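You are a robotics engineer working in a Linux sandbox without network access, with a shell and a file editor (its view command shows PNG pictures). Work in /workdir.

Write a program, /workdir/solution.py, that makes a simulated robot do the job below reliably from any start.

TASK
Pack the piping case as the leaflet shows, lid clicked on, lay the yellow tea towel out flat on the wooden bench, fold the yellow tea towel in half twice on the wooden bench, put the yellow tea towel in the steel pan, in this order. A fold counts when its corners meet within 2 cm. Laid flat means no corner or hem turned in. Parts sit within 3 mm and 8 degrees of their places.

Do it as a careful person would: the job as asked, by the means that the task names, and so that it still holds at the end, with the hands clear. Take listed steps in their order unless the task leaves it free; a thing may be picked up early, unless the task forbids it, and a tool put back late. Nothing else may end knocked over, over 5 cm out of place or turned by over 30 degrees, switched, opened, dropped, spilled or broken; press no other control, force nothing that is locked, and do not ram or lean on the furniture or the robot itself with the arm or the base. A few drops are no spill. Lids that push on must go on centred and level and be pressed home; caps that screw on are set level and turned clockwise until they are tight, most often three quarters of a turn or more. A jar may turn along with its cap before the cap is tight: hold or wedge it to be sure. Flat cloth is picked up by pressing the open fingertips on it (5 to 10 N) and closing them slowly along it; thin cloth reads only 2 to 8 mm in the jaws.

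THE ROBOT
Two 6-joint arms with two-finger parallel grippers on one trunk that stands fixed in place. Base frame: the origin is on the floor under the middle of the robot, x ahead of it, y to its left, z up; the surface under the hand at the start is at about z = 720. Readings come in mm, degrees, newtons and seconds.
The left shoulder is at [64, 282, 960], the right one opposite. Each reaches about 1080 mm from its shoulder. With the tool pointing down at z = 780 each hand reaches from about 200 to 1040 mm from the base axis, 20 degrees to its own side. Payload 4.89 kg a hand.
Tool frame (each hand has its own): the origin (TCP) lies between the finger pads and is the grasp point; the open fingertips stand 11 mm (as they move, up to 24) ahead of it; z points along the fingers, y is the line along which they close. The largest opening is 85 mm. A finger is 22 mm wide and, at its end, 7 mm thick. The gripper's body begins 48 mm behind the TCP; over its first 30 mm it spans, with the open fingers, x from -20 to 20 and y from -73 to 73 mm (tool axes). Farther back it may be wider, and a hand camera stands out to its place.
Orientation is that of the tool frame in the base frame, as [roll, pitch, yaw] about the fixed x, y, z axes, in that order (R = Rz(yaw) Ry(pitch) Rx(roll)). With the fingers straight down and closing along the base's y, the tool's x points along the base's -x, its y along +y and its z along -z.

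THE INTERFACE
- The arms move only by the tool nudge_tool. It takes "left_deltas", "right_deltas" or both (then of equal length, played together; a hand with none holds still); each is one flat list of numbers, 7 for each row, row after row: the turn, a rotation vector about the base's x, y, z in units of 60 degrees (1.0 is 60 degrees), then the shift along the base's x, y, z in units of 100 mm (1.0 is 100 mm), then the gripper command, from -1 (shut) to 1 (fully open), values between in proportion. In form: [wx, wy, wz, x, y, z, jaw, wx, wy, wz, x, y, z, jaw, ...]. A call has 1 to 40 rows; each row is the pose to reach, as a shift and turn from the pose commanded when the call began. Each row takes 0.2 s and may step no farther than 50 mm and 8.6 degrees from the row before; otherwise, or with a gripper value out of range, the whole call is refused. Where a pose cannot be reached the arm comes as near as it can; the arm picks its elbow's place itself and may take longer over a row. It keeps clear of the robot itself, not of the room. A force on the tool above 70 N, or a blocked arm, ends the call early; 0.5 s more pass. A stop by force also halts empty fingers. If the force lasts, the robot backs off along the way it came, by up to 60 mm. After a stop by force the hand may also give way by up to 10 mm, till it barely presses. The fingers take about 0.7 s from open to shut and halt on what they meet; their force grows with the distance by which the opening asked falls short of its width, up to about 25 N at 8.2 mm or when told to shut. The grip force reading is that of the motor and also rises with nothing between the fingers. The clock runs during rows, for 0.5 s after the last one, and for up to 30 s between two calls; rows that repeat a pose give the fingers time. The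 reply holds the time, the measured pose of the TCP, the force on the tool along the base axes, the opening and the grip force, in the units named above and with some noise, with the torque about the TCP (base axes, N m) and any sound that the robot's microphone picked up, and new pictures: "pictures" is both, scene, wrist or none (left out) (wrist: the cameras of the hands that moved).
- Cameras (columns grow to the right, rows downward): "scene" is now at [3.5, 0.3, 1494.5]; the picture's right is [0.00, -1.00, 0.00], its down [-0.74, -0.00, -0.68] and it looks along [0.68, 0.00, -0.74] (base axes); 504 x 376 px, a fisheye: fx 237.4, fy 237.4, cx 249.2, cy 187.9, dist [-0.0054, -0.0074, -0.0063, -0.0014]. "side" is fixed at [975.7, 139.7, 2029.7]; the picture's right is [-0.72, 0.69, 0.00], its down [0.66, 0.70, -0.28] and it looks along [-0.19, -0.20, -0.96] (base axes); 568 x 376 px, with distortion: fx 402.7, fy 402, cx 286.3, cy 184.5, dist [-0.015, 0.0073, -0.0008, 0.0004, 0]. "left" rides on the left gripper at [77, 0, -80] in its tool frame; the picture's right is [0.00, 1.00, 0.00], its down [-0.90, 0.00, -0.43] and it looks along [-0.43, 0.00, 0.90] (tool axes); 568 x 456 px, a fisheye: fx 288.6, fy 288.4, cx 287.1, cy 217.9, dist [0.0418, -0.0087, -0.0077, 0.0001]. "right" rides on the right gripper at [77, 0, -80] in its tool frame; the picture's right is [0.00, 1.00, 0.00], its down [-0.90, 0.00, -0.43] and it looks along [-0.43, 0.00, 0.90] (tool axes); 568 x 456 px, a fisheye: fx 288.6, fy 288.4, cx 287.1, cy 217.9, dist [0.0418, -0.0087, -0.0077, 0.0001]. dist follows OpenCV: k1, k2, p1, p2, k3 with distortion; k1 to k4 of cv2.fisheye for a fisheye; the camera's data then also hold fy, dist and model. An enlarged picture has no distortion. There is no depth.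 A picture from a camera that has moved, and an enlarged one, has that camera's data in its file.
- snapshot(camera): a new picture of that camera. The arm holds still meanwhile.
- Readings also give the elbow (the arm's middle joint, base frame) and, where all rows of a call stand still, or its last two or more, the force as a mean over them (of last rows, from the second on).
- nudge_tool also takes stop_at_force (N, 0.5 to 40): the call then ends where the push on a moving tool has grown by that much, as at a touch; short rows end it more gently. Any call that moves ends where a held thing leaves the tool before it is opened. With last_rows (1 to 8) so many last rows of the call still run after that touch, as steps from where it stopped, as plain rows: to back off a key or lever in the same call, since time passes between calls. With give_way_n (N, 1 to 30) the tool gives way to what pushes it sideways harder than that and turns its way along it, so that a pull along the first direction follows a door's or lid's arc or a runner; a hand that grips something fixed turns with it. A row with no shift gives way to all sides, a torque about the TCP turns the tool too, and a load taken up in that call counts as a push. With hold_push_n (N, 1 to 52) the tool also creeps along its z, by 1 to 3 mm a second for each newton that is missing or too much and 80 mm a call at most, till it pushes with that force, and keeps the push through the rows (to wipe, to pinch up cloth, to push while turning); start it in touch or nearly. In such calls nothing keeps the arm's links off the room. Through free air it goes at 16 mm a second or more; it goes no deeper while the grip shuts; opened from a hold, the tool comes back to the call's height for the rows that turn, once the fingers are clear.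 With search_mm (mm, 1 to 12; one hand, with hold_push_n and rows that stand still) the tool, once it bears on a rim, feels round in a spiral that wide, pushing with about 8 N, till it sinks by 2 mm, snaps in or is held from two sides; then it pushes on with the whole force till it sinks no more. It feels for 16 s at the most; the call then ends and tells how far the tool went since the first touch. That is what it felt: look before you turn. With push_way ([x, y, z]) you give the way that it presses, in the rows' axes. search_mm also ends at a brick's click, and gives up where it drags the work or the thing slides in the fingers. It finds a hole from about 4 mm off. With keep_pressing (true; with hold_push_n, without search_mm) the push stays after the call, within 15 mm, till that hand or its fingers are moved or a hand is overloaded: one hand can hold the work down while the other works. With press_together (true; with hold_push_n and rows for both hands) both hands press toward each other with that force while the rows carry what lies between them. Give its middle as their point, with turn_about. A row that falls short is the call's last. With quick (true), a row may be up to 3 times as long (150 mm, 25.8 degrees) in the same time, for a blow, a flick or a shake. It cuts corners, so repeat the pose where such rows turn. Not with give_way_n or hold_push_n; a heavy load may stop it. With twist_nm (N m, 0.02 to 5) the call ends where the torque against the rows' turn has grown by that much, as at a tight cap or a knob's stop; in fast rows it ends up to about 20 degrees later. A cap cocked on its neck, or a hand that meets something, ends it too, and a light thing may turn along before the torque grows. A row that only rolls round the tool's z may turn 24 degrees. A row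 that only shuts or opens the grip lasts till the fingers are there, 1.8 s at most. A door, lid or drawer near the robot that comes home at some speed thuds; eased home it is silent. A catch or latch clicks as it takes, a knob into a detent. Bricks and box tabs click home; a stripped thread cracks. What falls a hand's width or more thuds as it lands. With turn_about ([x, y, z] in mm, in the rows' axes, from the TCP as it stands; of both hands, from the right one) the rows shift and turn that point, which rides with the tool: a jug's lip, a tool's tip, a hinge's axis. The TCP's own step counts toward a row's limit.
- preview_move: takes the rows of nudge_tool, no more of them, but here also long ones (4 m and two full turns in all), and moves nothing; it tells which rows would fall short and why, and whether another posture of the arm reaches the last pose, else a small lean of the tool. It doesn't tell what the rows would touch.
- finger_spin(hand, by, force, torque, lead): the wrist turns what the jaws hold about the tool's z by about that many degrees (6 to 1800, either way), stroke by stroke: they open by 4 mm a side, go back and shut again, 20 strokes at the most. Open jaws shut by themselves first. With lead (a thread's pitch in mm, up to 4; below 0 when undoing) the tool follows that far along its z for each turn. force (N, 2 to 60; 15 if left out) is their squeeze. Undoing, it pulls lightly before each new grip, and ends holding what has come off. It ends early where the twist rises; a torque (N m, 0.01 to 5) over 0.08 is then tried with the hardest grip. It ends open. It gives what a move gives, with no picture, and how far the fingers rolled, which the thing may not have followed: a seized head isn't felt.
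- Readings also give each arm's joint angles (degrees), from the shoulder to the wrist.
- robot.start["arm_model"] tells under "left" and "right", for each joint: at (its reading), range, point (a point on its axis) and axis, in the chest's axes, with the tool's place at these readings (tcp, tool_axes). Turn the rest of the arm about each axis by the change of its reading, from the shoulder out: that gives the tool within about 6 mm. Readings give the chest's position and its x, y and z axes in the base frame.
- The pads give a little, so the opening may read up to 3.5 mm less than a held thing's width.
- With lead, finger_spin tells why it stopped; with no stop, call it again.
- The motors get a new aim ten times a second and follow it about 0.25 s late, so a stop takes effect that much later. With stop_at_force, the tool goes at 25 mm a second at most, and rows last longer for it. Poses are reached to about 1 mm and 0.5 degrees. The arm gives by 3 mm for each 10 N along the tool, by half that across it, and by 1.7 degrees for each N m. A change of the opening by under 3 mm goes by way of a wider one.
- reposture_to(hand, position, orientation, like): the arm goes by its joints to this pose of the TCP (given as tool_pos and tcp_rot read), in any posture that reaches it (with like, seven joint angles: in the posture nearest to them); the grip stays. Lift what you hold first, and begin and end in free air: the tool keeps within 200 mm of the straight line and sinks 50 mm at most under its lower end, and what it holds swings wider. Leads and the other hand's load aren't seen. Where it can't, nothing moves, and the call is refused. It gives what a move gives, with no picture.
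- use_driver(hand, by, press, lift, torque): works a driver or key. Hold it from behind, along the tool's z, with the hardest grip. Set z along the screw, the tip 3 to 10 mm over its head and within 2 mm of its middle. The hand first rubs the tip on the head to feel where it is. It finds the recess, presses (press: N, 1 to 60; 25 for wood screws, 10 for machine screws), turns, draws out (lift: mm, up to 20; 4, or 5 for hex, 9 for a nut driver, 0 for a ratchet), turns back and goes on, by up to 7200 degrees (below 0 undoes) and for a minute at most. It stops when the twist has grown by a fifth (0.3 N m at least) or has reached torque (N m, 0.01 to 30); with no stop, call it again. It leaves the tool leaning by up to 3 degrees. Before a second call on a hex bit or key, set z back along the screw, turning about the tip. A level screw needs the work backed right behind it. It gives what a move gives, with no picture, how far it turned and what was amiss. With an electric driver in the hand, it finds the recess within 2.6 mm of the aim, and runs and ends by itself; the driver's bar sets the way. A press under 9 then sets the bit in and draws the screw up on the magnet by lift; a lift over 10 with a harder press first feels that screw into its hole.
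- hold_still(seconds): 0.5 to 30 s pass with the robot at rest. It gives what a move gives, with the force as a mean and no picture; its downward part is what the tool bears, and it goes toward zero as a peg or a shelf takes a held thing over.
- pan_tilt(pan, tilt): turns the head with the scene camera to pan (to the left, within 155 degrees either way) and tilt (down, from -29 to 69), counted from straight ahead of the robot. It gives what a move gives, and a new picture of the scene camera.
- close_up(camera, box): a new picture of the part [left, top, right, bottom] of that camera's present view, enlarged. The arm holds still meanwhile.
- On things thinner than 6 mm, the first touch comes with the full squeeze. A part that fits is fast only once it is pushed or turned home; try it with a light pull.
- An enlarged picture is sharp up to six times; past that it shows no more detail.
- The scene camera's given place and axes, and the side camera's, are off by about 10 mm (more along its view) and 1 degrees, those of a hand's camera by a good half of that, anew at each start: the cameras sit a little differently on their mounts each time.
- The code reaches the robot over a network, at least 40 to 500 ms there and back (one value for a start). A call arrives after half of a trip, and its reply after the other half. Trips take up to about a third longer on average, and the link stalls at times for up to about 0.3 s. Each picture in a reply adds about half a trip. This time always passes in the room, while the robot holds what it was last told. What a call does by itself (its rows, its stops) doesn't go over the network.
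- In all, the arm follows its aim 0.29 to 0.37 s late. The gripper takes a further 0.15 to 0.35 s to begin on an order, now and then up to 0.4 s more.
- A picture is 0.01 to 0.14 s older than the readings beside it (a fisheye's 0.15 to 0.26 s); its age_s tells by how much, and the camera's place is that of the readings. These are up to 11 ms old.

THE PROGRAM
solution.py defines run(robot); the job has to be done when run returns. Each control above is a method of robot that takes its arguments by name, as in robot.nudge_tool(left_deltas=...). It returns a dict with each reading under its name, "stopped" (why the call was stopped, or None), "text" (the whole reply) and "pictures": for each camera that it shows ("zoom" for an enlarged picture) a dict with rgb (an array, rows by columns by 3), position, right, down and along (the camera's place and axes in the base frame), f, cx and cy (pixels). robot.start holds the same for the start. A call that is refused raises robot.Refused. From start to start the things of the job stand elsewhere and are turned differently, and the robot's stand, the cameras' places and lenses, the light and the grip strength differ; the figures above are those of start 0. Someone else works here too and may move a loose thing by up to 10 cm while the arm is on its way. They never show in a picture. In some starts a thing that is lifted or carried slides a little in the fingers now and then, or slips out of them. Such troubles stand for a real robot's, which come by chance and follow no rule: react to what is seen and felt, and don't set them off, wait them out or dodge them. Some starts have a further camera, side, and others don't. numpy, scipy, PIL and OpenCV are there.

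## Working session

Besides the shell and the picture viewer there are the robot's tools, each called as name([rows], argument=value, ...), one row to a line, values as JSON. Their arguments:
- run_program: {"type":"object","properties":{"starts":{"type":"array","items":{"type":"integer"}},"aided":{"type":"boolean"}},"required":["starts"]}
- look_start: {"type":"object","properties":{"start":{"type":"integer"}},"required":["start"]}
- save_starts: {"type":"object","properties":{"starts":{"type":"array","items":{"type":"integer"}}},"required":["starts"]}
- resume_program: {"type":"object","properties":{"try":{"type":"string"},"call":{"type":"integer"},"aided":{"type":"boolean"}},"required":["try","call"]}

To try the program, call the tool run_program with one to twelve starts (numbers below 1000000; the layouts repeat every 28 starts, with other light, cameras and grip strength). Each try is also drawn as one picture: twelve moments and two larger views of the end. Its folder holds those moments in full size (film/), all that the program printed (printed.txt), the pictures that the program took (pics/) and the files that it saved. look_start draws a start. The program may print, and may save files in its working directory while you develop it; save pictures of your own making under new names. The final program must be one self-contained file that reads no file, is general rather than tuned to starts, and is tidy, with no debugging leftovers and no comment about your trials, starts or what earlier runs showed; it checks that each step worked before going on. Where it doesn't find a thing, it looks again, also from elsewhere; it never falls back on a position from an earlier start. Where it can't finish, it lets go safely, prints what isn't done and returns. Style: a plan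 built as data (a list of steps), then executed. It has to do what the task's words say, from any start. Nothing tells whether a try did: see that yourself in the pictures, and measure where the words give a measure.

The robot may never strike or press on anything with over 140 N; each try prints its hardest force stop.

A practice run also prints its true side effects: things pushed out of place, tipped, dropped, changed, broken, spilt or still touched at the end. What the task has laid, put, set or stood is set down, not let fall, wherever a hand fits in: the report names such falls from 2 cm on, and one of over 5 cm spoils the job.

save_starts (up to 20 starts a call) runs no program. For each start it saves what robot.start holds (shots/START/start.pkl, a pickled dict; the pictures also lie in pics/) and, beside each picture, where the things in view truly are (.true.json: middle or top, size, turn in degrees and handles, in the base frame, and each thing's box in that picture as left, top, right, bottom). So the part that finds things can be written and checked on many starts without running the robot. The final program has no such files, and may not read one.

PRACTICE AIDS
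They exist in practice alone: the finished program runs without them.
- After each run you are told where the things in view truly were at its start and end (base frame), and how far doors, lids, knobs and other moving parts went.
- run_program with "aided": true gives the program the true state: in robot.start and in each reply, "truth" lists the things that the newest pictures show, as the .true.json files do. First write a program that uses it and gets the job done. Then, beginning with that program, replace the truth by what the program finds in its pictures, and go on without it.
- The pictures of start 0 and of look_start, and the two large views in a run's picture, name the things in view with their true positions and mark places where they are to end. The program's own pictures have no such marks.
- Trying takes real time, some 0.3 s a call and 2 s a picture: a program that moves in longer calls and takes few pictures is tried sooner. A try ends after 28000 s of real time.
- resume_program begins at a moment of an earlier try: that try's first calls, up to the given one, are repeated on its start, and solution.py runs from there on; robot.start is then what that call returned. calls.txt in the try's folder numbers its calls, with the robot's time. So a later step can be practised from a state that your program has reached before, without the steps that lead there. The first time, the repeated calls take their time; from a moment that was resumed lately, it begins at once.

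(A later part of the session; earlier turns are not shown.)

```bash
cd /workdir; cat src/h_case.py
```

```text
# ---------------------------------------------------------------- packing the case

GRIP_OPENING, NARROW_OPENING, PEG_OPENING = 37.0, 31.0, 32.0


class Missed(Failed):
    """A thing was not where it was expected, or not taken or set as planned."""


class Displaced(Missed):
    """A large thing has been moved."""


@dataclass
class Carry:
    """One pick and place of a tip: the tool's pose at the pick, and the spot for it unless it goes on its peg."""

    cost: float
    hand: str
    grip: Pose
    spot: np.ndarray = None
    lean: float = None
    yaws: tuple = tuple(range(0, 360, 15))
    opening: float = GRIP_OPENING


def upright_lean(held):
    """The tool's lean at which a tip, given in the tool's frame, is upright."""
    return math.degrees(math.atan2(-held.r[0, 2], -held.r[2, 2]))


def tip_spheres(held):
    return [(*held.advanced(along).p, radius) for along, radius in ((9, 14), (22, 11), (35, 8))]


class Packer:
    """Puts the tips on their pegs."""

    HOVER = 48.0
    STEEPEST_LEANS = (-72.0, 36.0)

    def __init__(self, rig, scene, uncover):
        self.rig, self.scene, self.things, self.uncover = rig, scene, scene.things, uncover
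        self.failed_grips, self.barred_grips = [], []

    # ---- planning

    def rate(self, hand, tools, opening, ignore):
        """A cost for going straight down to each of these tool poses; infinite where the arm cannot."""
        rig, arm = self.rig, self.rig.arms[hand]
        joints, fits, _ = arm.solve(*stacked(tools))
        fits &= arm.fits([tool.shifted(UP * (self.HOVER + 6)) for tool in tools])
        costs, usable = np.full(len(tools), np.inf), np.flatnonzero(fits)
        if len(usable):
            gaps = np.min([rig.clearance(hand, [tools[k].shifted(UP * lift) for k in usable], opening, ignore=ignore)
                           for lift in (0, 12, 28, self.HOVER)], 0)
            strain = 0.04 * np.abs(joints[usable, 5]) + 0.6 * np.maximum(25 - joints[usable, 2], 0)
            costs[usable] = np.where(gaps > 1.0, 4 * np.maximum(10 - gaps, 0) + strain, np.inf)
        return costs

    def grips(self, tip, cramped):
        """Tool poses that close on the straight part of a tip, with the fingertips just clear of the ground, each with a cost.
        Where it lies `cramped`, grips that are askew, higher or off its middle will do too."""
        ground, found = tip.corners()[:, 2].min(), []
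        if tilt_of(tip.axis) < 30:
            ways = [(yaw, lean, 0, 0) for yaw in range(0, 360, 15) for lean in (0, -10, 10, -20, 20, -30, 30, -40, -50)]
            ways += [(yaw, lean, 9, 0) for yaw, lean, _, _ in ways if lean <= -30 or cramped]
        else:
            ways = [(bearing(tip.axis) + flip, lean, 0, 0) for flip in (0, 180) for lean in range(-72, 37, 6)]
            ways += [(yaw + askew, lean, higher, along) for yaw, lean, _, _ in ways if cramped and lean > -42
                     for askew, higher, along in itertools.product((0, -12, 12), (0, 6), (0, -6, -12, 7))]
        for yaw, lean, higher, along in ways:
            axes = pointing_down(yaw, lean)
            across = abs(axes[:, 0] @ tip.axis)
            middle = tip.pose.advanced(11 + 4 * across + along).p
            end = middle + axes[:, 2] * (8 - 3 * across)
            end[2] = max(end[2], ground + 2.8 + 11 * abs(axes[2, 0]) + higher)
            found.append((Pose(end, axes).advanced(-finger_reach(2 * tip.radius)), 0.5 * abs(lean) + higher + abs(along)))
        return found

    def best_grips(self, hand, colour, opening, ignore):
        """For each way of holding the tip, named by its upright lean, the cheapest (cost, tool pose)."""
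        tip, best = self.things[colour], {}
        tools, surcharges = zip(*self.grips(tip, opening < GRIP_OPENING))
        under = ("bench", self.scene.support(tip.middle))
        for tool, cost in zip(tools, self.rate(hand, tools, opening, (colour, *under, *ignore)) + surcharges):
            cost += 0.03 * np.linalg.norm(turn_between(self.rig.pose(hand).r, tool.r))
            cost += sum(max(60 - 1.5 * np.linalg.norm(turn_between(failed, tool.r)), 0) for failed in self.failed_grips)
            if any(np.linalg.norm(turn_between(barred, tool.r)) < 20 for barred in self.barred_grips):
                continue
            key = round(upright_lean(tool.inverse().carrying(tip.pose)))
            if cost < best.get(key, (np.inf,))[0]:
                best[key] = (cost, tool)
        return best

    def seating(self, hand, colour, held):
        """The cheapest (cost, tool pose) that puts a held tip on its peg."""
        seat, peg = self.scene.seat(colour), PEGS[self.scene.pegs[colour]]
        axes = [pointing_down(bearing(seat.r[:, 0]) + yaw, upright_lean(held)) for yaw in range(0, 360, 10)]
        tools = [Pose(seat.p - r @ held.p, r) for r in axes]
        costs = self.rate(hand, tools, PEG_OPENING, (colour, peg, "case"))
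        costs += [0.03 * np.linalg.norm(turn_between(self.rig.pose(hand).r, r)) for r in axes]
        costs[self.rig.clearance(hand, tools, PEG_OPENING, ignore=(colour, peg)) < -1.5] = np.inf
        return costs.min(), tools[int(np.argmin(costs))]

    def setting_down(self, hand, colour, held, spots, lean, yaws):
        """The cheapest (cost, tool pose, spot) that sets a held tip down on one of these spots."""
        options = []
        for yaw in yaws:
            axes = pointing_down(yaw, lean)
            tip = piping_tip(Pose(np.zeros(3), axes).carrying(held))
            offset = at_height(tip.middle, tip.corners()[:, 2].min())
            options += [(Pose(spot - offset, axes), spot) for spot in spots]
        costs = self.rate(hand, [tool for tool, _ in options], GRIP_OPENING + 8, (colour, "bench"))
        costs += [dist(spot, self.things[colour].middle) / 25 if colour in self.things else 0 for _, spot in options]
        return (costs.min(), *options[int(np.argmin(costs))])

    def free_spots(self, colour, hands):
        """Clear places on the bench over which one of these hands can point straight down, nearest to the case first."""
        spots = self.scene.area(45.0).points().reshape(-1, 3) * [1, 1, 0] + UP * self.scene.floor
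        free = self.scene.on_bench(70)(spots)
        for name, thing in self.things.items():
            free &= (name == colour) | (thing.plan_distance(spots) > 48)
        spots = spots[free]
        tools = [Pose(spot + UP * 26, pointing_down(0)) for spot in spots]
        easy = np.any([self.rig.arms[hand].solve(*stacked(tools))[0][:, 2] > 30 for hand in hands], 0)
        return sorted(spots[easy], key=lambda spot: dist(spot, self.scene.case.p))[:24]

    def seaters(self, colour):
        """The hands that could put this tip on its peg if it stood upright, with as little lean as will do."""
        for lean in (0, 20, 34, -30):
            held = Pose(np.zeros(3), pointing_down(0, lean)).advanced(-finger_reach(24) - 3).inverse()
            hands = [hand for hand in HANDS if np.isfinite(self.seating(hand, colour, held)[0])]
            if hands:
                return hands
        return HANDS

    def plan(self, colour, aside_from=None):
        """The next carry for this tip: on to its peg, else stood up on the bench, else laid where it can be stood up."""
        tip = self.things[colour]
        spots = [spot for spot in self.free_spots(colour, self.seaters(colour)) if aside_from is None or dist(spot, aside_from) > 120]
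        for opening, ignore in ((GRIP_OPENING, ()), (GRIP_OPENING, ("towel",)), (NARROW_OPENING, ("towel",))):
            grips = [(hand, lean, cost, tool, tool.inverse().carrying(tip.pose))
                     for hand in HANDS for lean, (cost, tool) in self.best_grips(hand, colour, opening, ignore).items()]
            direct, stood, laid = [], [], []
            for hand, lean, cost, tool, held in grips:
                if -55 < lean <= self.STEEPEST_LEANS[1] and aside_from is None:
                    direct.append(Carry(cost + self.seating(hand, colour, held)[0], hand, tool))
            if any(np.isfinite(carry.cost) for carry in direct):
                return replace(min(direct, key=lambda carry: carry.cost), opening=opening)
            for hand, lean, cost, tool, held in grips if spots else []:
                steepest = float(np.clip(lean, *self.STEEPEST_LEANS))
                if abs(lean - steepest) <= 16:
                    more, _, spot = self.setting_down(hand, colour, held, spots, steepest, range(0, 360, 30))
                    stood.append(Carry(cost + more + 2 * abs(lean - steepest), hand, tool, spot, steepest))
                elif abs(tool.r[2, 0]) < 0.8:
                    as_picked = math.degrees(math.asin(-tool.r[2, 0]))
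                    nose_toward_arm = bearing(tip.middle - self.rig.arms[hand].base) + (0 if lean < 0 else 180)
                    yaws = tuple(nose_toward_arm + np.array([0, 25, -25, 50, -50]))
                    more, _, spot = self.setting_down(hand, colour, held, spots, as_picked, yaws)
                    laid.append(Carry(cost + more, hand, tool, spot, as_picked, yaws))
            for carries in (stood, laid):
                if any(np.isfinite(carry.cost) for carry in carries):
                    return replace(min(carries, key=lambda carry: carry.cost), opening=opening)
        return None

    def plan_clearing(self, colour):
        """A neighbour that keeps the hands from this tip, and the carry that takes it aside."""
        tip = self.things[colour]
        others = [name for name in self.scene.loose_colours() if name != colour and name in self.things]
        for name in sorted(others, key=lambda name: dist(self.things[name].middle, tip.middle)):
            carry = dist(self.things[name].middle, tip.middle) < 110 and self.plan(name, aside_from=tip.middle)
            if carry:
                return name, carry
        raise Blocked(f"no hand can get at the {colour} tip")

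    # ---- looking

    def sight_tip(self, view, colour, search):
        """Measures a loose tip in a close picture, and tells how far it is from where it was thought to be."""
        scene, known = self.scene, self.things[colour]
        nearby = [name for name in ("lid", "leaflet", *COLOURS, *PEGS) if name != colour and name in self.things
                  and dist(self.things[name].pose.p, view.pose.p) < dist(known.pose.p, view.pose.p)]
        views = scene.without([view], *nearby, margin=0.5)
        if scene.support(known.middle) == "case":
            views = scene.without_likes(views, colour)
        tip, quality = scene.measure_tip(views, colour, known.middle, search, known)
        if quality < 0.42:
            del self.things[colour]
            raise Missed(f"the {colour} tip is not where it was")
        mismatches = scene.mismatches(views, tip) or {colour: 0.0}
        likeliest = min(mismatches, key=mismatches.get)
        if mismatches[colour] > mismatches[likeliest] + 1.5:
            self.things[colour], self.things[likeliest] = self.things.get(likeliest), tip
            if self.things[colour] is None:
                del self.things[colour]
            raise Missed(f"the tip taken for the {colour} one is {likeliest}")
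        self.things[colour] = tip
        return dist(tip.middle, known.middle) + 20 * dist(tip.axis, known.axis)

    def search_case(self, colour):
        """Looks whether this tip has fallen into the case."""
        scene, view = self.scene, self.rig.look_at(self.scene.case.p, 230.0)
        if view and scene.check_case(view):
            views = scene.without_likes(scene.without([view], "lid"), colour)
            tip, quality = scene.measure_tip(views, colour, scene.case.p, CASE[0] / 2)
            log('  incase',colour,round(quality,2),tip and np.round(scene.case.to_local(tip.middle)))
            if quality > 0.55 and scene.support(tip.middle) == "case":
                self.things[colour] = tip

    def locate_tip(self, colour):
        for search in (functools.partial(self.search_case, colour), self.scene.look_again,
                       functools.partial(self.scene.look_again, 70, closely=True), self.uncover):
            if colour not in self.things:
                search()
        if colour not in self.things:
            raise Missed(f"the {colour} tip is not in sight")
        view = self.rig.look_at(self.things[colour].middle, 190.0)
        if view:
            self.sight_tip(view, colour, 24.0)

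    def tip_in_hand(self, hand, picture, held, trust):
        """Where the tip sits in the fingers: as thought, unless another place fits the picture better by `trust`."""
        tool, view = self.rig.pose(hand), self.rig.view_of(hand, picture, masked=False)
        if self.rig.width(hand) < 8:
            raise Dropped("the tip has left the fingers")

        def posed(values):
            axes = rotation([0, values[3], 0]) @ held.r
            return Pose(held.advanced(10).p + values[:3] - axes[:, 2] * 10, axes)

        fits = [fit_outline([view], lambda v: [piping_tip(tool.carrying(posed(v)), v[4]).corners()], [0, 0, 0, 0, 5.3],
                            np.array([2.0 * free, 0.4, 2.0 * free, 2.5 * free, 0.7]), reaches, 1.5, tolerance=0.6)
                for free, reaches in ((0.01, (1.5,)), (1.0, (4, 2, 1.5)), (1.6, (8, 5, 3, 1.5)))]
        log('  inhand',*[(np.round(f.values[:4],1).tolist(),round(f.agreement,2)) for f in fits])
        kept, near, far = (fit.agreement for fit in fits)
        return posed(fits[int(np.argmax([kept + trust, near, far - 0.05 - max(0.62 - far, 0)]))].values)

    def is_seated(self, view, colour, least=0.36):
        """Whether a close picture shows this tip upright on its peg."""
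        seat = self.scene.seat(colour)
        fit = fit_outline([view], lambda v: [piping_tip(Pose(seat.p, rotation([v[0], v[1], 0])), v[2]).corners()[24:]],
                          [0, 0, 5.3], np.array([5.0, 5.0, 0.7]), (3, 1.5), 1.5, tolerance=0.7)
        log('  seated',colour,np.round(fit.values,1),round(fit.agreement,2),round(fit.coverage,2))
        return fit.agreement > least and np.hypot(*fit.values[:2]) < 14

    def is_on_peg(self, colour):
        """Looks from aslant whether a tip that was lost from sight is on its peg after all."""
        seat = self.scene.seat(colour)
        view = self.rig.look_at(seat.advanced(25).p, 170.0, slant=24.0)
        if view is None or not self.is_seated(view, colour):
            return False
        nose = np.vstack([seat.to_base(circle(3.0, z, 6)) for z in (30, 35, 40)])
        return view.sample(self.scene.tinted(view, colour), view.project(nose)).mean() > 0.5 or self.is_seated(view, colour, 0.55)

    def note_packed(self, colour):
        self.things[colour] = piping_tip(self.scene.seat(colour))
        self.scene.packed.append(colour)

    # ---- handling

    def pick(self, colour, carry):
        """Takes the tip and tells where it is in the tool's frame."""
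        rig, hand, grip = self.rig, carry.hand, carry.grip
        before = self.things[colour]
        rig.travel(hand, grip.shifted(UP * self.HOVER), opening=carry.opening, settle=1, ignore=("towel", colour))
< truncated lines 267-284 >
...and, UP * self.HOVER, speed=20.0)
        held = Pose(foot, np.column_stack([np.cross([0, 1, 0], axis), [0, 1, 0], axis]))
        return self.tip_in_hand(hand, rig.picture(hand), held, 0.03)

    def hover_with(self, hand, tool, held):
        """Carries the tip to above a tool pose; tells where it sits in the fingers by then, and what the camera sees."""
        rig = self.rig
        rig.travel(hand, tool.shifted(UP * self.HOVER), speed=35.0, settle=1, load=tip_spheres(held))
        picture = rig.picture(hand)
        return self.tip_in_hand(hand, picture, held, 0.2), rig.view_of(hand, picture)

    def let_go(self, hand, opening):
        self.rig.jaws([hand], opening, over=1, wait=2)
        self.rig.shift(hand, UP * self.HOVER, speed=20.0, settle=1)

    def lower_tip(self, colour, hand, tool, held, ground):
        """Sets the held tip down under a tool pose, whatever height that takes."""
        rig = self.rig
        held, _ = self.hover_with(hand, tool, held)
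        tool = tool.shifted(UP * (ground - piping_tip(tool.carrying(held)).corners()[:, 2].min()))
        rig.move({hand: [tool.shifted(UP * 10)]}, speed=20.0)
        rig.move({hand: [tool.shifted(UP * -4)]}, speed=2.0, stop_at_force=2.5)
        tip = piping_tip(rig.pose(hand).carrying(held))
        self.things[colour] = tip if tilt_of(tip.axis) > 30 else resting_tip(tip.pose.p, 0, 0, ground)
        rig.jaws([hand], 25.0, over=1, wait=2)
        self.let_go(hand, GRIP_OPENING + 8)

    def set_down(self, colour, carry, held):
        cost, tool, _ = self.setting_down(carry.hand, colour, held, [carry.spot], carry.lean, carry.yaws)
        if not np.isfinite(cost):
            raise Blocked(f"there is no way to set the {colour} tip down")
        self.lower_tip(colour, carry.hand, tool, held, carry.spot[2])

    def put_on_peg(self, colour, hand, held):
        rig, scene = self.rig, self.scene
        cost, tool = self.seating(hand, colour, held)
        if not np.isfinite(cost):
            raise Blocked(f"there is no way to the {colour} peg")
        held, view = self.hover_with(hand, tool, held)
        if not scene.check_case(view.without([piping_tip(rig.pose(hand).carrying(held)).corners(2.0)])):
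            raise Displaced("the case is not where it was")
        axes = pointing_down(bearing(np.cross(tool.r[:, 1], UP)), upright_lean(held))
        tool = Pose(scene.seat(colour).p - axes @ held.p, axes)
        rig.move({hand: [tool.shifted(UP * (self.HOVER - 4)), tool.shifted(UP * 24)]}, speed=12.0)
        if rig.width(hand) < 17:
            raise Missed(f"the {colour} tip has slid in the fingers")
        if not rig.move({hand: [tool.shifted(UP * 6)]}, speed=5.0, stop_at_force=8.0).touched:
            rig.move({hand: [tool.shifted(UP * -8)]}, speed=1.5, stop_at_force=14.0)
        log('  short',round(rig.pose(hand).p[2] - tool.p[2],1))
        if rig.pose(hand).p[2] > tool.p[2] + 5.5:
            raise Missed(f"the {colour} tip does not go on to its peg")
        self.let_go(hand, PEG_OPENING)
        if not self.is_seated(rig.look(hand), colour):
            raise Missed(f"the {colour} tip is not on its peg")
        self.note_packed(colour)

    def back_off(self, colour, carry, held):
        """Leaves the hand empty and clear; a tip that it still holds goes back to where it came from."""
        rig, hand = self.rig, carry.hand
        rise = UP * max(self.scene.floor + 85 - rig.pose(hand).p[2], 0)
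        if held is not None and not rig.is_empty(hand) and rig.width(hand) > 8:
            try:
                rig.shift(hand, rise, speed=20.0)
                self.lower_tip(colour, hand, carry.grip, held, self.scene.ground(carry.grip.carrying(held).p))
            except (Blocked, Dropped):
                rig.set_down(hand)
        else:
            rig.jaws([hand], max(rig.opening[hand], PEG_OPENING), wait=2)
            rig.shift(hand, rise, speed=20.0)

    def pack_tip(self, wanted):
        self.failed_grips, self.barred_grips = [], []
        for attempt in range(10):
            colour, carry, held = wanted, None, None
            try:
                if attempt and colour not in self.things and self.is_on_peg(colour):
                    return self.note_packed(colour)
                self.locate_tip(colour)
                carry = self.plan(colour)
                if carry is None:
                    colour, carry = self.plan_clearing(wanted)
                log('PLAN',colour,carry.hand,round(carry.cost),np.round(carry.grip.r[:,2],2),carry.spot,carry.lean)
                held = self.pick(colour, carry)
                if carry.spot is None:
                    return self.put_on_peg(colour, carry.hand, held)
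                self.set_down(colour, carry, held)
            except (Missed, Dropped, Blocked) as trouble:
                log('MISSED',repr(trouble))
                if carry and isinstance(trouble, Blocked):
                    self.barred_grips.append(carry.grip.r)
                if carry:
                    self.back_off(colour, carry, held)
                if isinstance(trouble, (Displaced, Blocked)):
                    self.scene.look_again()
        raise Failed(f"the {wanted} tip is not on its peg")


class Closer:
    """Clicks the lid on to the case."""

    LIFT, SEAT_DEPTH, PUSH = 60.0, 8.0, 45.0

    def __init__(self, rig, scene):
        self.rig, self.scene, self.things = rig, scene, scene.things

    def fit_lid(self, views, top, spread, reaches, with_knob=True):
        """The pose of the lid's top face, starting from a guess, and how well that fits the pictures."""
        def posed(values):
            return top.carrying(Pose(values[:3], rotation(values[3:])))

        def solids(values):
            parts = [Box(posed(values), np.array([*LID[:2], 0.0])).outline(),
                     Box(posed(values).advanced(KNOB[2] / 2), np.array(KNOB)).corners()]
            return parts if with_knob else parts[:1]

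        fit = fit_outline(views, solids, np.zeros(6), np.array(spread, float), reaches, 3.0, tolerance=0.8)
        log('  lidfit',np.round(fit.values,1),round(fit.agreement,2),round(fit.coverage,2))
        return posed(fit.values), fit.agreement

    def locate_lid(self):
        top = self.things["lid"].pose.advanced(LID[2] / 2)
        hand = min(HANDS, key=lambda hand: dist(self.rig.arms[hand].base, top.p))
        outward = bearing(top.p - self.rig.arms[hand].base)
        views = [self.rig.look_at(top.p, 200.0, yaw=outward + swing) for swing in (-45, 45)]
        top, agreement = self.fit_lid([view for view in views if view], top, [6, 6, 3, 3, 3, 3], (12, 7, 3, 1.5))
        if agreement < 0.5:
            raise Displaced("the lid is not where it was")
        self.scene.set_lid(top)
        return top

    def seats(self):
        """The two poses of the lid's top face on the closed case."""
        return [Pose(self.scene.case.p + UP * (LID[2] - self.SEAT_DEPTH), self.scene.case.r @ turn(UP, yaw)) for yaw in (0, 180)]

    def plan(self, top):
        """The hand, its pose in the frame of the lid's top, its opening, and which way round the lid goes on."""
        rig, options = self.rig, []
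        for hand in HANDS:
            for yaw, lean in [(yaw, 0) for yaw in (0, 180)] + [(yaw, lean) for yaw in (90, 270) for lean in range(0, 40, 6)]:
                width = KNOB[1] if yaw % 180 == 0 else KNOB[0]
                axes = pointing_down(yaw, lean)
                grip = Pose(UP * (2.0 + 11 * abs(axes[2, 0])) + heading(yaw) * 9 * abs(axes[2, 0]), axes).advanced(-finger_reach(width))
                for way, seat in enumerate(self.seats()):
                    tools = [place.shifted(UP * lift).carrying(grip) for place in (top, seat) for lift in (0, self.LIFT)]
                    joints, fits, _ = rig.arms[hand].solve(*stacked(tools))
                    gap = rig.clearance(hand, tools, width + 20, ignore=("lid", "knob", *COLOURS)).min()
                    if fits.all() and gap > 5 and abs(joints[0, 5] - joints[2, 5]) < 100:
                        strain = max(22 - joints[:, 2].min(), 0) * 3 + 0.03 * np.abs(joints[:, 5]).max()
                        options.append((strain + 0.3 * width + 0.5 * lean + max(25 - gap, 0), hand, grip, width, way))
        if not options:
            raise Blocked("no hand can take the lid to the case")
        return min(options, key=lambda option: option[0])[1:]

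    def pick(self, hand, top, grip, width):
        rig = self.rig
        rig.travel(hand, top.shifted(UP * 45).carrying(grip), opening=width + 20, settle=1)
        seen, agreement = self.fit_lid([rig.look(hand)], top, [2, 2, 0.5, 0.3, 0.3, 1.5], (5, 2.5, 1.5))
        if agreement < 0.5:
            raise Displaced("the lid is not where it was")
        tool = seen.carrying(grip)
        rig.move({hand: [tool.shifted(UP * 32)]})
        rig.move({hand: [tool]}, speed=5.0, stop_at_force=5.0)
        if rig.pose(hand).p[2] > tool.p[2] + 6:
            raise Missed("a finger met the lid's handle")
        rig.jaws([hand], width + 4, over=3)
        rig.jaws([hand], 0.0, over=1, wait=2)
        if abs(rig.width(hand) - width) > 5:
            raise Missed("the lid's handle is not in the fingers")
        held = rig.pose(hand).inverse().carrying(seen)
        rig.shift(hand, UP * 18, speed=10.0)
        return Pose(held.p * [1, 0, 1], held.r)

    @staticmethod
    def rim_spheres(held):
        foot = Box(held.advanced(4 - LID[2]), np.array([LID[0] - 8, LID[1] - 8, 0.0])).outline()
        rim = [a + (b - a) * share for a, b in zip(foot, np.roll(foot, 1, 0)) for share in np.arange(0, 1, 0.1)]
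        return [(*point, 4.0) for point in rim] + [(*point, 4.0) for point in Box(held, np.array([*LID[:2], 0.0])).outline()]

    def carry_over(self, hand, held, way):
        """Brings the lid over the case by way of a stop from which the camera sees both; tells how the lid is held."""
        rig, how = self.rig, dict(load=self.rim_spheres(held), ignore=("lid", "knob"))
        above = self.seats()[way].shifted(UP * (self.LIFT + 4))
        stops = [Pose(above.to_base(offset), above.r) for offset in ((0, 135, 0), (0, -135, 0), (170, 0, 0), (-170, 0, 0))]
        stops = sorted((stop.carrying(held.inverse()) for stop in stops), key=lambda stop: dist(stop.p, rig.pose(hand).p))
        if not rig.travel_to_any([(hand, stop) for stop in stops], margin=5.0, speed=30.0, **how):
            raise Blocked("there is no way to the case with the lid")
        view = rig.look(hand)
        if rig.width(hand) < 6:
            raise Dropped("the lid has left the fingers")
        across = abs(held.r[1, 1]) > 0.7
        free = np.array([4, 0.01, 2, 0.01, 3, 0.01] if across else [0.01, 4, 2, 3, 0.01, 0.01])
        top, agreement = self.fit_lid([view], rig.pose(hand).carrying(held), free * 0.01, (1.5,), False)
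        slid, better = self.fit_lid([view], top, free, (8, 4, 2, 1.5), False)
        top = slid if better > agreement + 0.12 else top
        held = rig.pose(hand).inverse().carrying(top)
        if not self.scene.check_case(view.without([Box(top.advanced(-LID[2] / 2), np.array(LID)).corners(3.0)]), update=False):
            raise Displaced("the case is not where it was")
        rig.travel(hand, above.carrying(held.inverse()), speed=25.0, settle=1, **how)
        return held

    def press_loose(self, hand, tool):
        """Lets the lid settle in the case's rim and presses it with the open fingertips; unless it clicks, takes it again."""
        rig = self.rig
        sounds = rig.jaws([hand], rig.width(hand) + 12, wait=2).sounds
        for _ in range(2):
            rig.move({hand: [tool.shifted(UP * 10)]}, speed=4.0, settle=1)
        sounds += rig.play({hand: [(rig.pose(hand), rig.opening[hand])] * 18}, **pressing(52.0)).sounds
        if not sounds:
            rig.jaws([hand], 0.0, wait=2)
        return sounds

    def press_on(self, hand, held, way, grip):
        rig = self.rig
        tool = self.seats()[way].carrying(held.inverse())
        rig.move({hand: [tool.shifted(UP * 16)]}, speed=5.0, stop_at_force=5.0)
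        rig.move({hand: [tool.shifted(UP * -4)]}, speed=1.5, stop_at_force=5.0)
        log('  lid touch',round(rig.pose(hand).p[2]-tool.p[2],1))
        in_rim = tool.p[2] + self.SEAT_DEPTH - 2
        if rig.pose(hand).p[2] > in_rim + 7:
            raise Missed("the lid does not go over the tips")
        search = dict(search_mm=4.0) if rig.pose(hand).p[2] > in_rim else {}
        sounds = rig.play({hand: [(rig.pose(hand), 0.0)] * 10}, **pressing(self.PUSH), **search).sounds
        if not sounds and rig.pose(hand).p[2] < in_rim:
            sounds = self.press_loose(hand, self.seats()[way].carrying(grip))
        log('  lid press',round(rig.pose(hand).p[2]-tool.p[2],1),sounds)
        if not sounds or rig.pose(hand).p[2] > in_rim:
            raise Missed("the lid has not clicked home")

    def put_back(self, hand, top, held):
        """Returns the lid to where it was taken from, or else sets it down where it is."""
        rig, how = self.rig, dict(load=self.rim_spheres(held), ignore=("lid", "knob"))
        try:
            for _ in range(2):
                rig.shift(hand, UP * max(self.seats()[0].p[2] + self.LIFT - rig.pose(hand).carrying(held).p[2], 0), speed=10.0)
            rig.travel(hand, top.shifted(UP * 18).carrying(held.inverse()), speed=25.0, **how)
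            rig.move({hand: [top.shifted(UP * -8).carrying(held.inverse())]}, speed=3.0, stop_at_force=4.0)
        except (Blocked, Dropped):
            rig.set_down(hand)

    def close(self):
        rig, scene = self.rig, self.scene
        for _ in range(5):
            hand = held = trouble = None
            try:
                view = rig.look_at(scene.case.p, 200.0)
                if not view or not scene.check_case(view):
                    raise Displaced("the case is not where it was")
                top = self.locate_lid()
                hand, grip, width, way = self.plan(top)
                log('LIDPLAN',hand,np.round(grip.r[:,2],2),width,way)
                held = self.pick(hand, top, grip, width)
                held = self.carry_over(hand, held, way)
                self.press_on(hand, held, way, grip)
            except (Missed, Dropped, Blocked) as error:
                trouble = error
                log('MISSED',repr(trouble))
                if held is not None and rig.width(hand) > 6:
                    self.put_back(hand, top, held)
            if hand and rig.pose(hand).p[2] < scene.floor + 170:
                rig.jaws([hand], width + 20, wait=2)
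                rig.shift(hand, UP * 45, speed=20.0, settle=1)
            if trouble is None:
                for name in (*PEGS, *COLOURS):
                    del self.things[name]
                scene.is_closed = True
                return scene.set_lid(self.seats()[way])
            scene.look_again()
        raise Failed("the lid is not on the case")
```

```bash
cd /workdir; cat src/d_rig.py src/c_body.py
```

```text
# ---------------------------------------------------------------- moving the robot

class Dropped(Failed):
    """What a hand held has left it."""


class Blocked(Failed):
    """A move is not possible, or did not get to its end."""


class OutOfReach(Blocked):
    """A move has ended short of a pose that the arm cannot take."""


@dataclass
class Outcome:
    touched: bool
    sounds: str


def pressing(force):
    """The options of a move that keeps pushing straight down."""
    return dict(hold_push_n=force, push_way=[0, 0, -1])


class Rig:
    """The robot's controls, with a record of where its arms are and what they have to keep clear of."""

    ARM_GAP, LINK_MARGIN = 14.0, 8.0
    TRUNK = {"crossbeam": ((28, 0, -182), (300, 1160, 40)), "mast": ((-90, 0, 200), (90, 90, 720)),
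             "head": ((-45, 0, 560), (150, 160, 170))}

    def __init__(self, robot):
        self.robot = robot
        self.reading = robot.start
        self.arms = {hand: Arm(hand, robot.start) for hand in HANDS}
        self.opening = {hand: self.width(hand) if self.width(hand) > 8 else 0.0 for hand in HANDS}
        self.mounts = {camera: np.zeros(6) for camera in HANDS + ("scene",)}
        self.floor = 720.0
        chest = np.array(robot.start["chest position"])
        self.things = {name: Box(Pose(chest + middle, np.eye(3)), np.array(size, float)) for name, (middle, size) in self.TRUNK.items()}

    # ---- readings

    def pose(self, hand):
        axes = Rotation.from_euler("xyz", self.reading[hand + "_tcp_rot"], degrees=True).as_matrix()
        return Pose(np.array(self.reading[hand + "_tool_pos"], float), axes)

    def fingertips(self, hand):
        return self.pose(hand).advanced(finger_reach(self.width(hand))).p

    def width(self, hand):
        return float(self.reading[hand + "_gripper_width"])

    def squeeze(self, hand):
        return float(self.reading[hand + "_finger_force"])

    def spread(self, hand):
        """How far apart the fingers are, or are about to be."""
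        return max(self.opening[hand], self.width(hand))

    def force(self, hand):
        return np.array(self.reading.get(hand + "_mean force", self.reading[hand + "_ft_force"]), float)

    def picture(self, camera):
        return self.robot.snapshot(camera=camera)["pictures"][camera]

    def look(self, camera):
        """A new picture, with the robot's own parts marked as hidden."""
        return self.view_of(camera, self.picture(camera))

    def close_up(self, camera, box, masked=True):
        reply = self.robot.close_up(camera=camera, box=[int(round(v)) for v in box])
        return self.view_of(camera, reply["pictures"]["zoom"], masked)

    def view_of(self, camera, picture, masked=True):
        view = View(camera, picture, self.mounts[camera])
        for hand in HANDS:
            centres, radii = body_spheres(self.arms[hand], [self.pose(hand)], self.width(hand))
            view.hide(centres[0], radii)
        if masked and camera in HANDS:
            view.hide_gripper(self.pose(camera), self.width(camera), 1.5 if self.mounts[camera].any() else 8.0)
        return view

    # ---- what is in the way

    def clearance(self, hand, poses, opening=None, load=(), ignore=()):
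        """For each pose, the least gap between the arm and the room."""
        opening = self.spread(hand) if opening is None else opening
        centres, radii = body_spheres(self.arms[hand], poses, opening, load)
        gaps = centres[..., 2] - self.floor
        if "bench" in ignore:
            gaps = np.where(radii > 7, gaps, np.inf)
        for name, box in self.things.items():
            if name not in ignore:
                gaps = np.minimum(gaps, box.distance(centres))
        return (gaps - radii - self.LINK_MARGIN * (radii > LINK_RADIUS)).min(1)

    def arm_gap(self, tracks):
        """For each row of the hands' tracks, the gap between the arms; a hand without a track stands still."""
        return gap_between(*(body_spheres(self.arms[hand], tracks.get(hand, [self.pose(hand)]), self.spread(hand))
                             for hand in HANDS))

    # ---- moves

    def play(self, rows, **options):
        """Sends rows of (pose, opening) for one hand or both, in as many calls as it takes."""
        origin = {hand: self.pose(hand) for hand in rows}
        count, done, sounds = len(next(iter(rows.values()))), 0, ""
        while done < count:
            first, done = done, done + 1
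            while done < min(count, first + 40) and all(
                    np.linalg.norm(turn_between(origin[hand].r, rows[hand][done][0].r)) < 160 for hand in rows):
                done += 1
            deltas = {}
            for hand, track in rows.items():
                numbers = []
                for pose, opening in track[first:done]:
                    numbers += [*turn_between(origin[hand].r, pose.r) / 60, *(pose.p - origin[hand].p) / 100,
                                np.clip(2 * opening / FULL_OPENING - 1, -1, 1)]
                    self.opening[hand] = opening
                deltas[hand + "_deltas"] = [float(v) for v in numbers]
                origin[hand] = pose
            reply = self.reading = self.robot.nudge_tool(pictures="none", **deltas, **options)
            sounds += str(reply.get("heard", ""))
            stopped = reply["stopped"] or ""
            if "held thing" in stopped:
                raise Dropped(stopped)
            if "as much as was asked" in stopped or (stopped and "search_mm" in options):
                return Outcome(True, sounds)
            if stopped:
                raise Blocked(stopped)
            if "out of reach" in reply["text"]:
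                raise OutOfReach("a pose was out of reach")
        return Outcome(False, sounds)

    def move(self, tracks, speed=45.0, opening=None, settle=0, **options):
        """Follows waypoints, as many for each hand, at up to `speed` mm a row, easing in and out."""
        tracks = {hand: [self.pose(hand)] + list(track) for hand, track in tracks.items()}
        legs = np.max([[max(dist(a.p, b.p) / speed, np.linalg.norm(turn_between(a.r, b.r)) / 7.5, 1e-6)
                        for a, b in zip(track, track[1:])] for track in tracks.values()], 0)
        marks = np.concatenate([[0], np.cumsum(legs)])
        easing = [0.4, 0.75] if speed > 12 and marks[-1] > 1.5 else []
        steps = easing + [1.0] * max(math.ceil(marks[-1] - 2 * sum(easing)), 0 if easing else 1) + easing[::-1]
        places = np.interp(np.cumsum(steps) / sum(steps) * marks[-1], marks, np.arange(len(marks)))
        rows = {}
        for hand, track in tracks.items():
            jaw = self.opening[hand] if opening is None else opening
            legs = np.minimum(places.astype(int), len(track) - 2)
            rows[hand] = [(track[k].toward(track[k + 1], s - k), jaw) for k, s in zip(legs, places)]
            rows[hand] += rows[hand][-1:] * settle
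        return self.play(rows, **options)

    def shift(self, hand, by, **how):
        return self.move({hand: [self.pose(hand).shifted(by)]}, **how)

    def rise(self, hands, level):
        """Lifts these hands to a level, as straight up as their arms allow and as far as they keep clear of each other."""
        goals = {hand: self._raised(self.arms[hand], self.pose(hand), level) or self.pose(hand).advanced(-60) for hand in hands}
        tracks = {hand: [self.pose(hand).toward(goal, share) for share in np.linspace(0, 1, 11)] for hand, goal in goals.items()}
        gaps = self.arm_gap(tracks)
        last = max(int(np.argmin(np.append(gaps > min(self.ARM_GAP, gaps[0] - 2), False))) - 1, 3)
        with contextlib.suppress(OutOfReach):
            self.move({hand: [track[last]] for hand, track in tracks.items()}, 22.0)

    def jaws(self, hands, opening, over=1, wait=0, **options):
        """Opens or shuts the fingers evenly over some rows, in place."""
        return self.play({hand: [(self.pose(hand), self.opening[hand] + (opening - self.opening[hand]) * min(k / over, 1))
                                 for k in range(1, over + wait + 1)] for hand in hands}, **options)

    def set_down(self, hand):
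        """Lowers what a hand holds straight down till it rests, lets go of it and withdraws."""
        with contextlib.suppress(Failed):
            self.shift(hand, UP * (self.floor - self.fingertips(hand)[2]), speed=4.0, stop_at_force=4.0)
        self.jaws([hand], self.width(hand) + 15, wait=2)
        self.shift(hand, UP * 50, speed=20.0)

    def route(self, hand, goal, start=None, beside=None, margin=12.0, **how):
        """A clear way to goal, as low and direct as will do, with the other hand at `beside`; None if there is none."""
        arm, start, beside = self.arms[hand], start or self.pose(hand), beside or self.pose(other(hand))
        ends = self.clearance(hand, [start, goal], **how)
        if not arm.fits([goal])[0] or ends[1] < 0 or self.arm_gap({hand: [goal], other(hand): [beside]})[0] < self.ARM_GAP:
            return None
        detours = [(0, 0), (90, 0), (60, 120), (200, 60)]
        for (apart, aside), level in itertools.product(detours, self.floor + np.array([0, 90, 130, 180, 250, 330, 420])):
            vias = []
            for end in (start, goal):
                away = (end.advanced(-150).p - beside.advanced(-150).p) * [1, 1, 0]
                detour = (unit(away) * apart + [0, aside * arm.mirror[1], 0]) * (np.linalg.norm(away) < 450)
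                vias.append(self._raised(arm, end.shifted(detour), level))
            if not all(vias):
                continue
            path = [start] + line(start, vias[0]) + arm.swing(*vias) + line(vias[1], goal)
            needed = np.minimum(margin, [min(ends[k] + 0.15 * dist(q.p, end.p) - 1 for k, end in enumerate((start, goal)))
                                         for q in path])
            if arm.follows(path) and (self.clearance(hand, path, **how) >= needed).all():
                gaps = self.arm_gap({hand: path, other(hand): [beside]})
                if gaps.min() > min(self.ARM_GAP, gaps[0] - 2):
                    return path[1:]
        return None

    @staticmethod
    def _raised(arm, pose, level):
        """The pose lifted to a level, and drawn in or out as far as the arm needs to reach it."""
        if pose.p[2] >= level:
            return pose
        inward = unit((arm.base - pose.p) * [1, 1, 0])
        options = [Pose(at_height(pose.p + inward * by, level), pose.r) for by in (0, 20, 45, 80, 130, 200, -40, -90)]
        fits = arm.fits(options)
        return options[int(np.argmax(fits))] if fits.any() else None

    def travel(self, hand, goal, speed=45.0, opening=None, settle=0, **how):
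        """Goes to goal by a clear way; the other arm, if it holds nothing, withdraws first."""
        if self.is_empty(other(hand)):
            self.park(other(hand))
        path = self.route(hand, goal, opening=max(self.spread(hand), opening or 0), **how)
        if path is None:
            raise Blocked(f"the {hand} hand has no clear way")
        self.move({hand: path}, speed, opening, settle)

    def travel_to_any(self, options, opening=None, margin=15.0, speed=45.0, **how):
        """Goes to the first of these (hand, pose) that can be reached, and tells which hand went; else None."""
        usable = np.zeros(len(options), bool)
        for hand in HANDS:
            own = [k for k, option in enumerate(options) if option[0] == hand]
            if own:
                poses = [options[k][1] for k in own]
                usable[own] = self.arms[hand].fits(poses) & (self.clearance(hand, poses, opening, **how) > margin)
                if not self.is_empty(other(hand)):
                    usable[own] &= self.arm_gap({hand: poses}) > 2 * self.ARM_GAP
        for k in np.flatnonzero(usable)[:8]:
            try:
                self.travel(*options[k], speed, opening, settle=1, **how)
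                return options[k][0]
            except Blocked:
                continue
        return None

    def look_at(self, target, distance, hands=HANDS, yaw=None, slant=0.0, aim=14.0):
        """A picture of the target from as near to this view as a hand can get; None if no hand can."""
        ranked = []
        for hand in hands:
            away = np.asarray(target) - self.arms[hand].base
            for tilt in slant + np.arange(0, 60 - slant, 8.0):
                for swing in (0, 25, -25, 50, -50, 80, -80, 115, -115, 180):
                    for farther in (1.0, 1.2, 1.5, 2.0):
                        pose = camera_pose(target, distance * farther, (bearing(away) if yaw is None else yaw) + swing, tilt, aim)
                        cost = tilt + 0.25 * abs(swing) + 30 * farther + np.linalg.norm(away) / 25
                        ranked.append((cost, hand, pose))
        hand = self.travel_to_any([option[1:] for option in sorted(ranked, key=lambda option: option[0])], FULL_OPENING)
        return hand and self.look(hand)

    def is_empty(self, hand):
        return self.opening[hand] > 5

    def resting_pose(self, hand):
        arm = self.arms[hand]
        return Pose(arm.base + np.array([330, 170, 170]) * arm.mirror, pointing_down(20 * arm.mirror[1]))

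    def is_parked(self, hand):
        return dist(self.pose(hand).p, self.resting_pose(hand).p) < 10

    def way_round(self, hand, goal):
        """A way to goal for an arm that is caught behind the other one: its joints first swing it into the open."""
        arm, start = self.arms[hand], self.pose(hand)
        swings = itertools.product((-25, -10, 0, 15), (-50, -25, -10, 0), (-30, 0, 25, 45), (-60, -30, 0, 30), (-30, 0, 30), (0,))
        vias = [arm.pose(arm.joints(start) + swing) for swing in swings]
        gaps = np.where(arm.fits(vias) & (self.clearance(hand, vias) > 20), self.arm_gap({hand: vias}), 0)
        needed = min(self.clearance(hand, [start])[0] - 1, 12), min(self.arm_gap({})[0] - 2, self.ARM_GAP)
        paths = (arm.swing(start, via) for via, gap in zip(vias, gaps) if gap > 2 * self.ARM_GAP)
        clear = (path for path in paths
                 if self.arm_gap({hand: path}).min() > needed[1] and self.clearance(hand, path).min() > needed[0] and arm.follows(path))
        for path in sorted(clear, key=lambda path: -self.arm_gap({hand: path[-1:]})[0])[:10]:
            rest = self.route(hand, goal, path[-1])
            if rest:
                return path + rest
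        return None

    def park(self, hand):
        if not self.is_parked(hand):
            path = self.route(hand, self.resting_pose(hand)) or self.way_round(hand, self.resting_pose(hand))
            if path is None:
                raise Blocked(f"the {hand} hand has no clear way back")
            self.move({hand: path})
# ---------------------------------------------------------------- keeping clear of things

@dataclass
class Box:
    pose: Pose
    size: np.ndarray

    @staticmethod
    def standing(xy, yaw, size, floor):
        return Box(Pose(at_height(xy, floor + size[2] / 2), turn(UP, yaw)), np.array(size, float))

    @property
    def yaw(self):
        return bearing(self.pose.r[:, 0])

    @property
    def top(self):
        return self.pose.p[2] + self.size[2] / 2

    def distance(self, points):
        """Signed distance of points from the box."""
        beyond = np.abs(self.pose.to_local(points)) - self.size / 2
        return np.linalg.norm(np.maximum(beyond, 0), axis=-1) + np.minimum(beyond.max(-1), 0)

    def plan_distance(self, points):
        """Signed distance from the box's outline, seen from above."""
        beyond = np.abs((np.asarray(points)[..., :2] - self.pose.p[:2]) @ self.pose.r[:2, :2]) - self.size[:2] / 2
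        return np.linalg.norm(np.maximum(beyond, 0), axis=-1) + np.minimum(beyond.max(-1), 0)

    def corners(self, margin=0.0):
        signs = np.array([[x, y, z] for x in (-1, 1) for y in (-1, 1) for z in (-1, 1)])
        return self.pose.to_base(signs * (self.size / 2 + margin))

    def outline(self, z=None):
        signs = np.array([[1, 1, 1], [-1, 1, 1], [-1, -1, 1], [1, -1, 1]])
        corners = self.pose.to_base(signs * self.size / 2)
        if z is not None:
            corners[:, 2] = z
        return corners


class Tray(Box):
    """A box that is open at the top."""

    def distance(self, points):
        return np.maximum(super().distance(points), -self.plan_distance(points) - 10)


@dataclass
class Cone:
    """A round thing, straight up to its shoulder and tapering from there; the pose is that of its foot."""

    pose: Pose
    radius: float
    shoulder: float
    height: float
    nose: float

    @property
    def axis(self):
        return self.pose.r[:, 2]

    @property
    def middle(self):
        return self.pose.advanced(self.height / 2).p

    def distance(self, points):
        local = self.pose.to_local(points)
        aside, along = np.hypot(local[..., 0], local[..., 1]) - self.radius, local[..., 2]
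        slope = math.atan2(self.radius - self.nose, self.height - self.shoulder)
        aside = np.maximum(aside, aside * math.cos(slope) + (along - self.shoulder) * math.sin(slope))
        along = np.maximum(-along, along - self.height)
        return np.hypot(np.maximum(aside, 0), np.maximum(along, 0)) + np.minimum(np.maximum(aside, along), 0)

    def plan_distance(self, points):
        spread = self.radius + self.height / 4 * np.linalg.norm(self.axis[:2])
        return np.linalg.norm(np.asarray(points)[..., :2] - self.middle[:2], axis=-1) - spread

    def corners(self, margin=0.0):
        return self.pose.to_base(np.vstack([circle(self.radius + margin, -margin), circle(self.radius + margin, self.shoulder),
                                            circle(self.nose + margin, self.height + margin, 12)]))


LINK_RADIUS = 44.0


def hand_spheres(opening):
    """The gripper and its camera as rows of x, y, z, radius in the tool frame."""
    end, half = finger_reach(opening), opening / 2
    finger = [(x, half + 3.5, end - 4.5, 4.5) for x in (-7, 0, 7)]
    finger += [(x, half + y, end - back, r) for x in (-6, 6) for y, back, r in ((5, 16, 5.5), (6, 29, 6.5))]
    finger += [(0, half + 9, end - 45, 12), (0, 22 + 0.8 * half, end - 62, 16), (0, 41 + 0.36 * half, -70, 20),
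               (0, 14, -72, 23), (22, 18, -94, 24), (-22, 18, -94, 24)]
    camera = [(80, 9, -88, 19), (80, -9, -88, 19), (52, 0, -104, 16)]
    stem = [(0, 0, -108, 38), (0, 0, -140, 39), (0, 0, -172, 40), (0, 0, -205, 42)]
    return np.array(finger + [(x, -y, z, r) for x, y, z, r in finger] + camera + stem, float)


def body_spheres(arm, poses, opening, load=()):
    """Centres (poses, spheres, 3) and radii of a whole arm; `load` holds spheres that ride with the tool."""
    p, r = stacked(poses)
    riding = np.vstack([hand_spheres(opening), np.reshape(load, (-1, 4))])
    centres, radii = [np.einsum("nij,sj->nsi", r, riding[:, :3]) + p[:, None]], [riding[:, 3]]
    places = arm.solve(p, r)[2]
    for first, last, shares, radius in ((0, 1, np.linspace(0, 1, 7), 66), (2, 3, np.linspace(0, 1, 9), 50),
                                        (3, 4, (0.4, 0.8, 1.15), 46), (4, 5, (0.5, 1.0, 1.2), 46)):
        for share in shares:
            centres.append(places[:, None, first] * (1 - share) + places[:, None, last] * share)
            radii.append([radius])
    return np.concatenate(centres, 1), np.concatenate(radii)


def least_distances(radii, other_radii):
    """How far apart the centres of each two spheres of the arms have to be; the robot keeps its links farther off."""
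    return radii[:, None] + other_radii + 15.0 * (np.maximum(radii[:, None], other_radii) > LINK_RADIUS)


def gap_between(first, second):
    """For each pose, the least gap between two sets of spheres, leaving out the small ones."""
    (a, ra), (b, rb) = first, second
    a, ra, b, rb = a[:, ra > 6], ra[ra > 6], b[:, rb > 6], rb[rb > 6]
    squares = np.sum(a * a, 2)[:, :, None] + np.sum(b * b, 2)[:, None] - 2 * a @ b.transpose(0, 2, 1)
    return (np.sqrt(np.maximum(squares, 0)) - least_distances(ra, rb)).min((1, 2))
```

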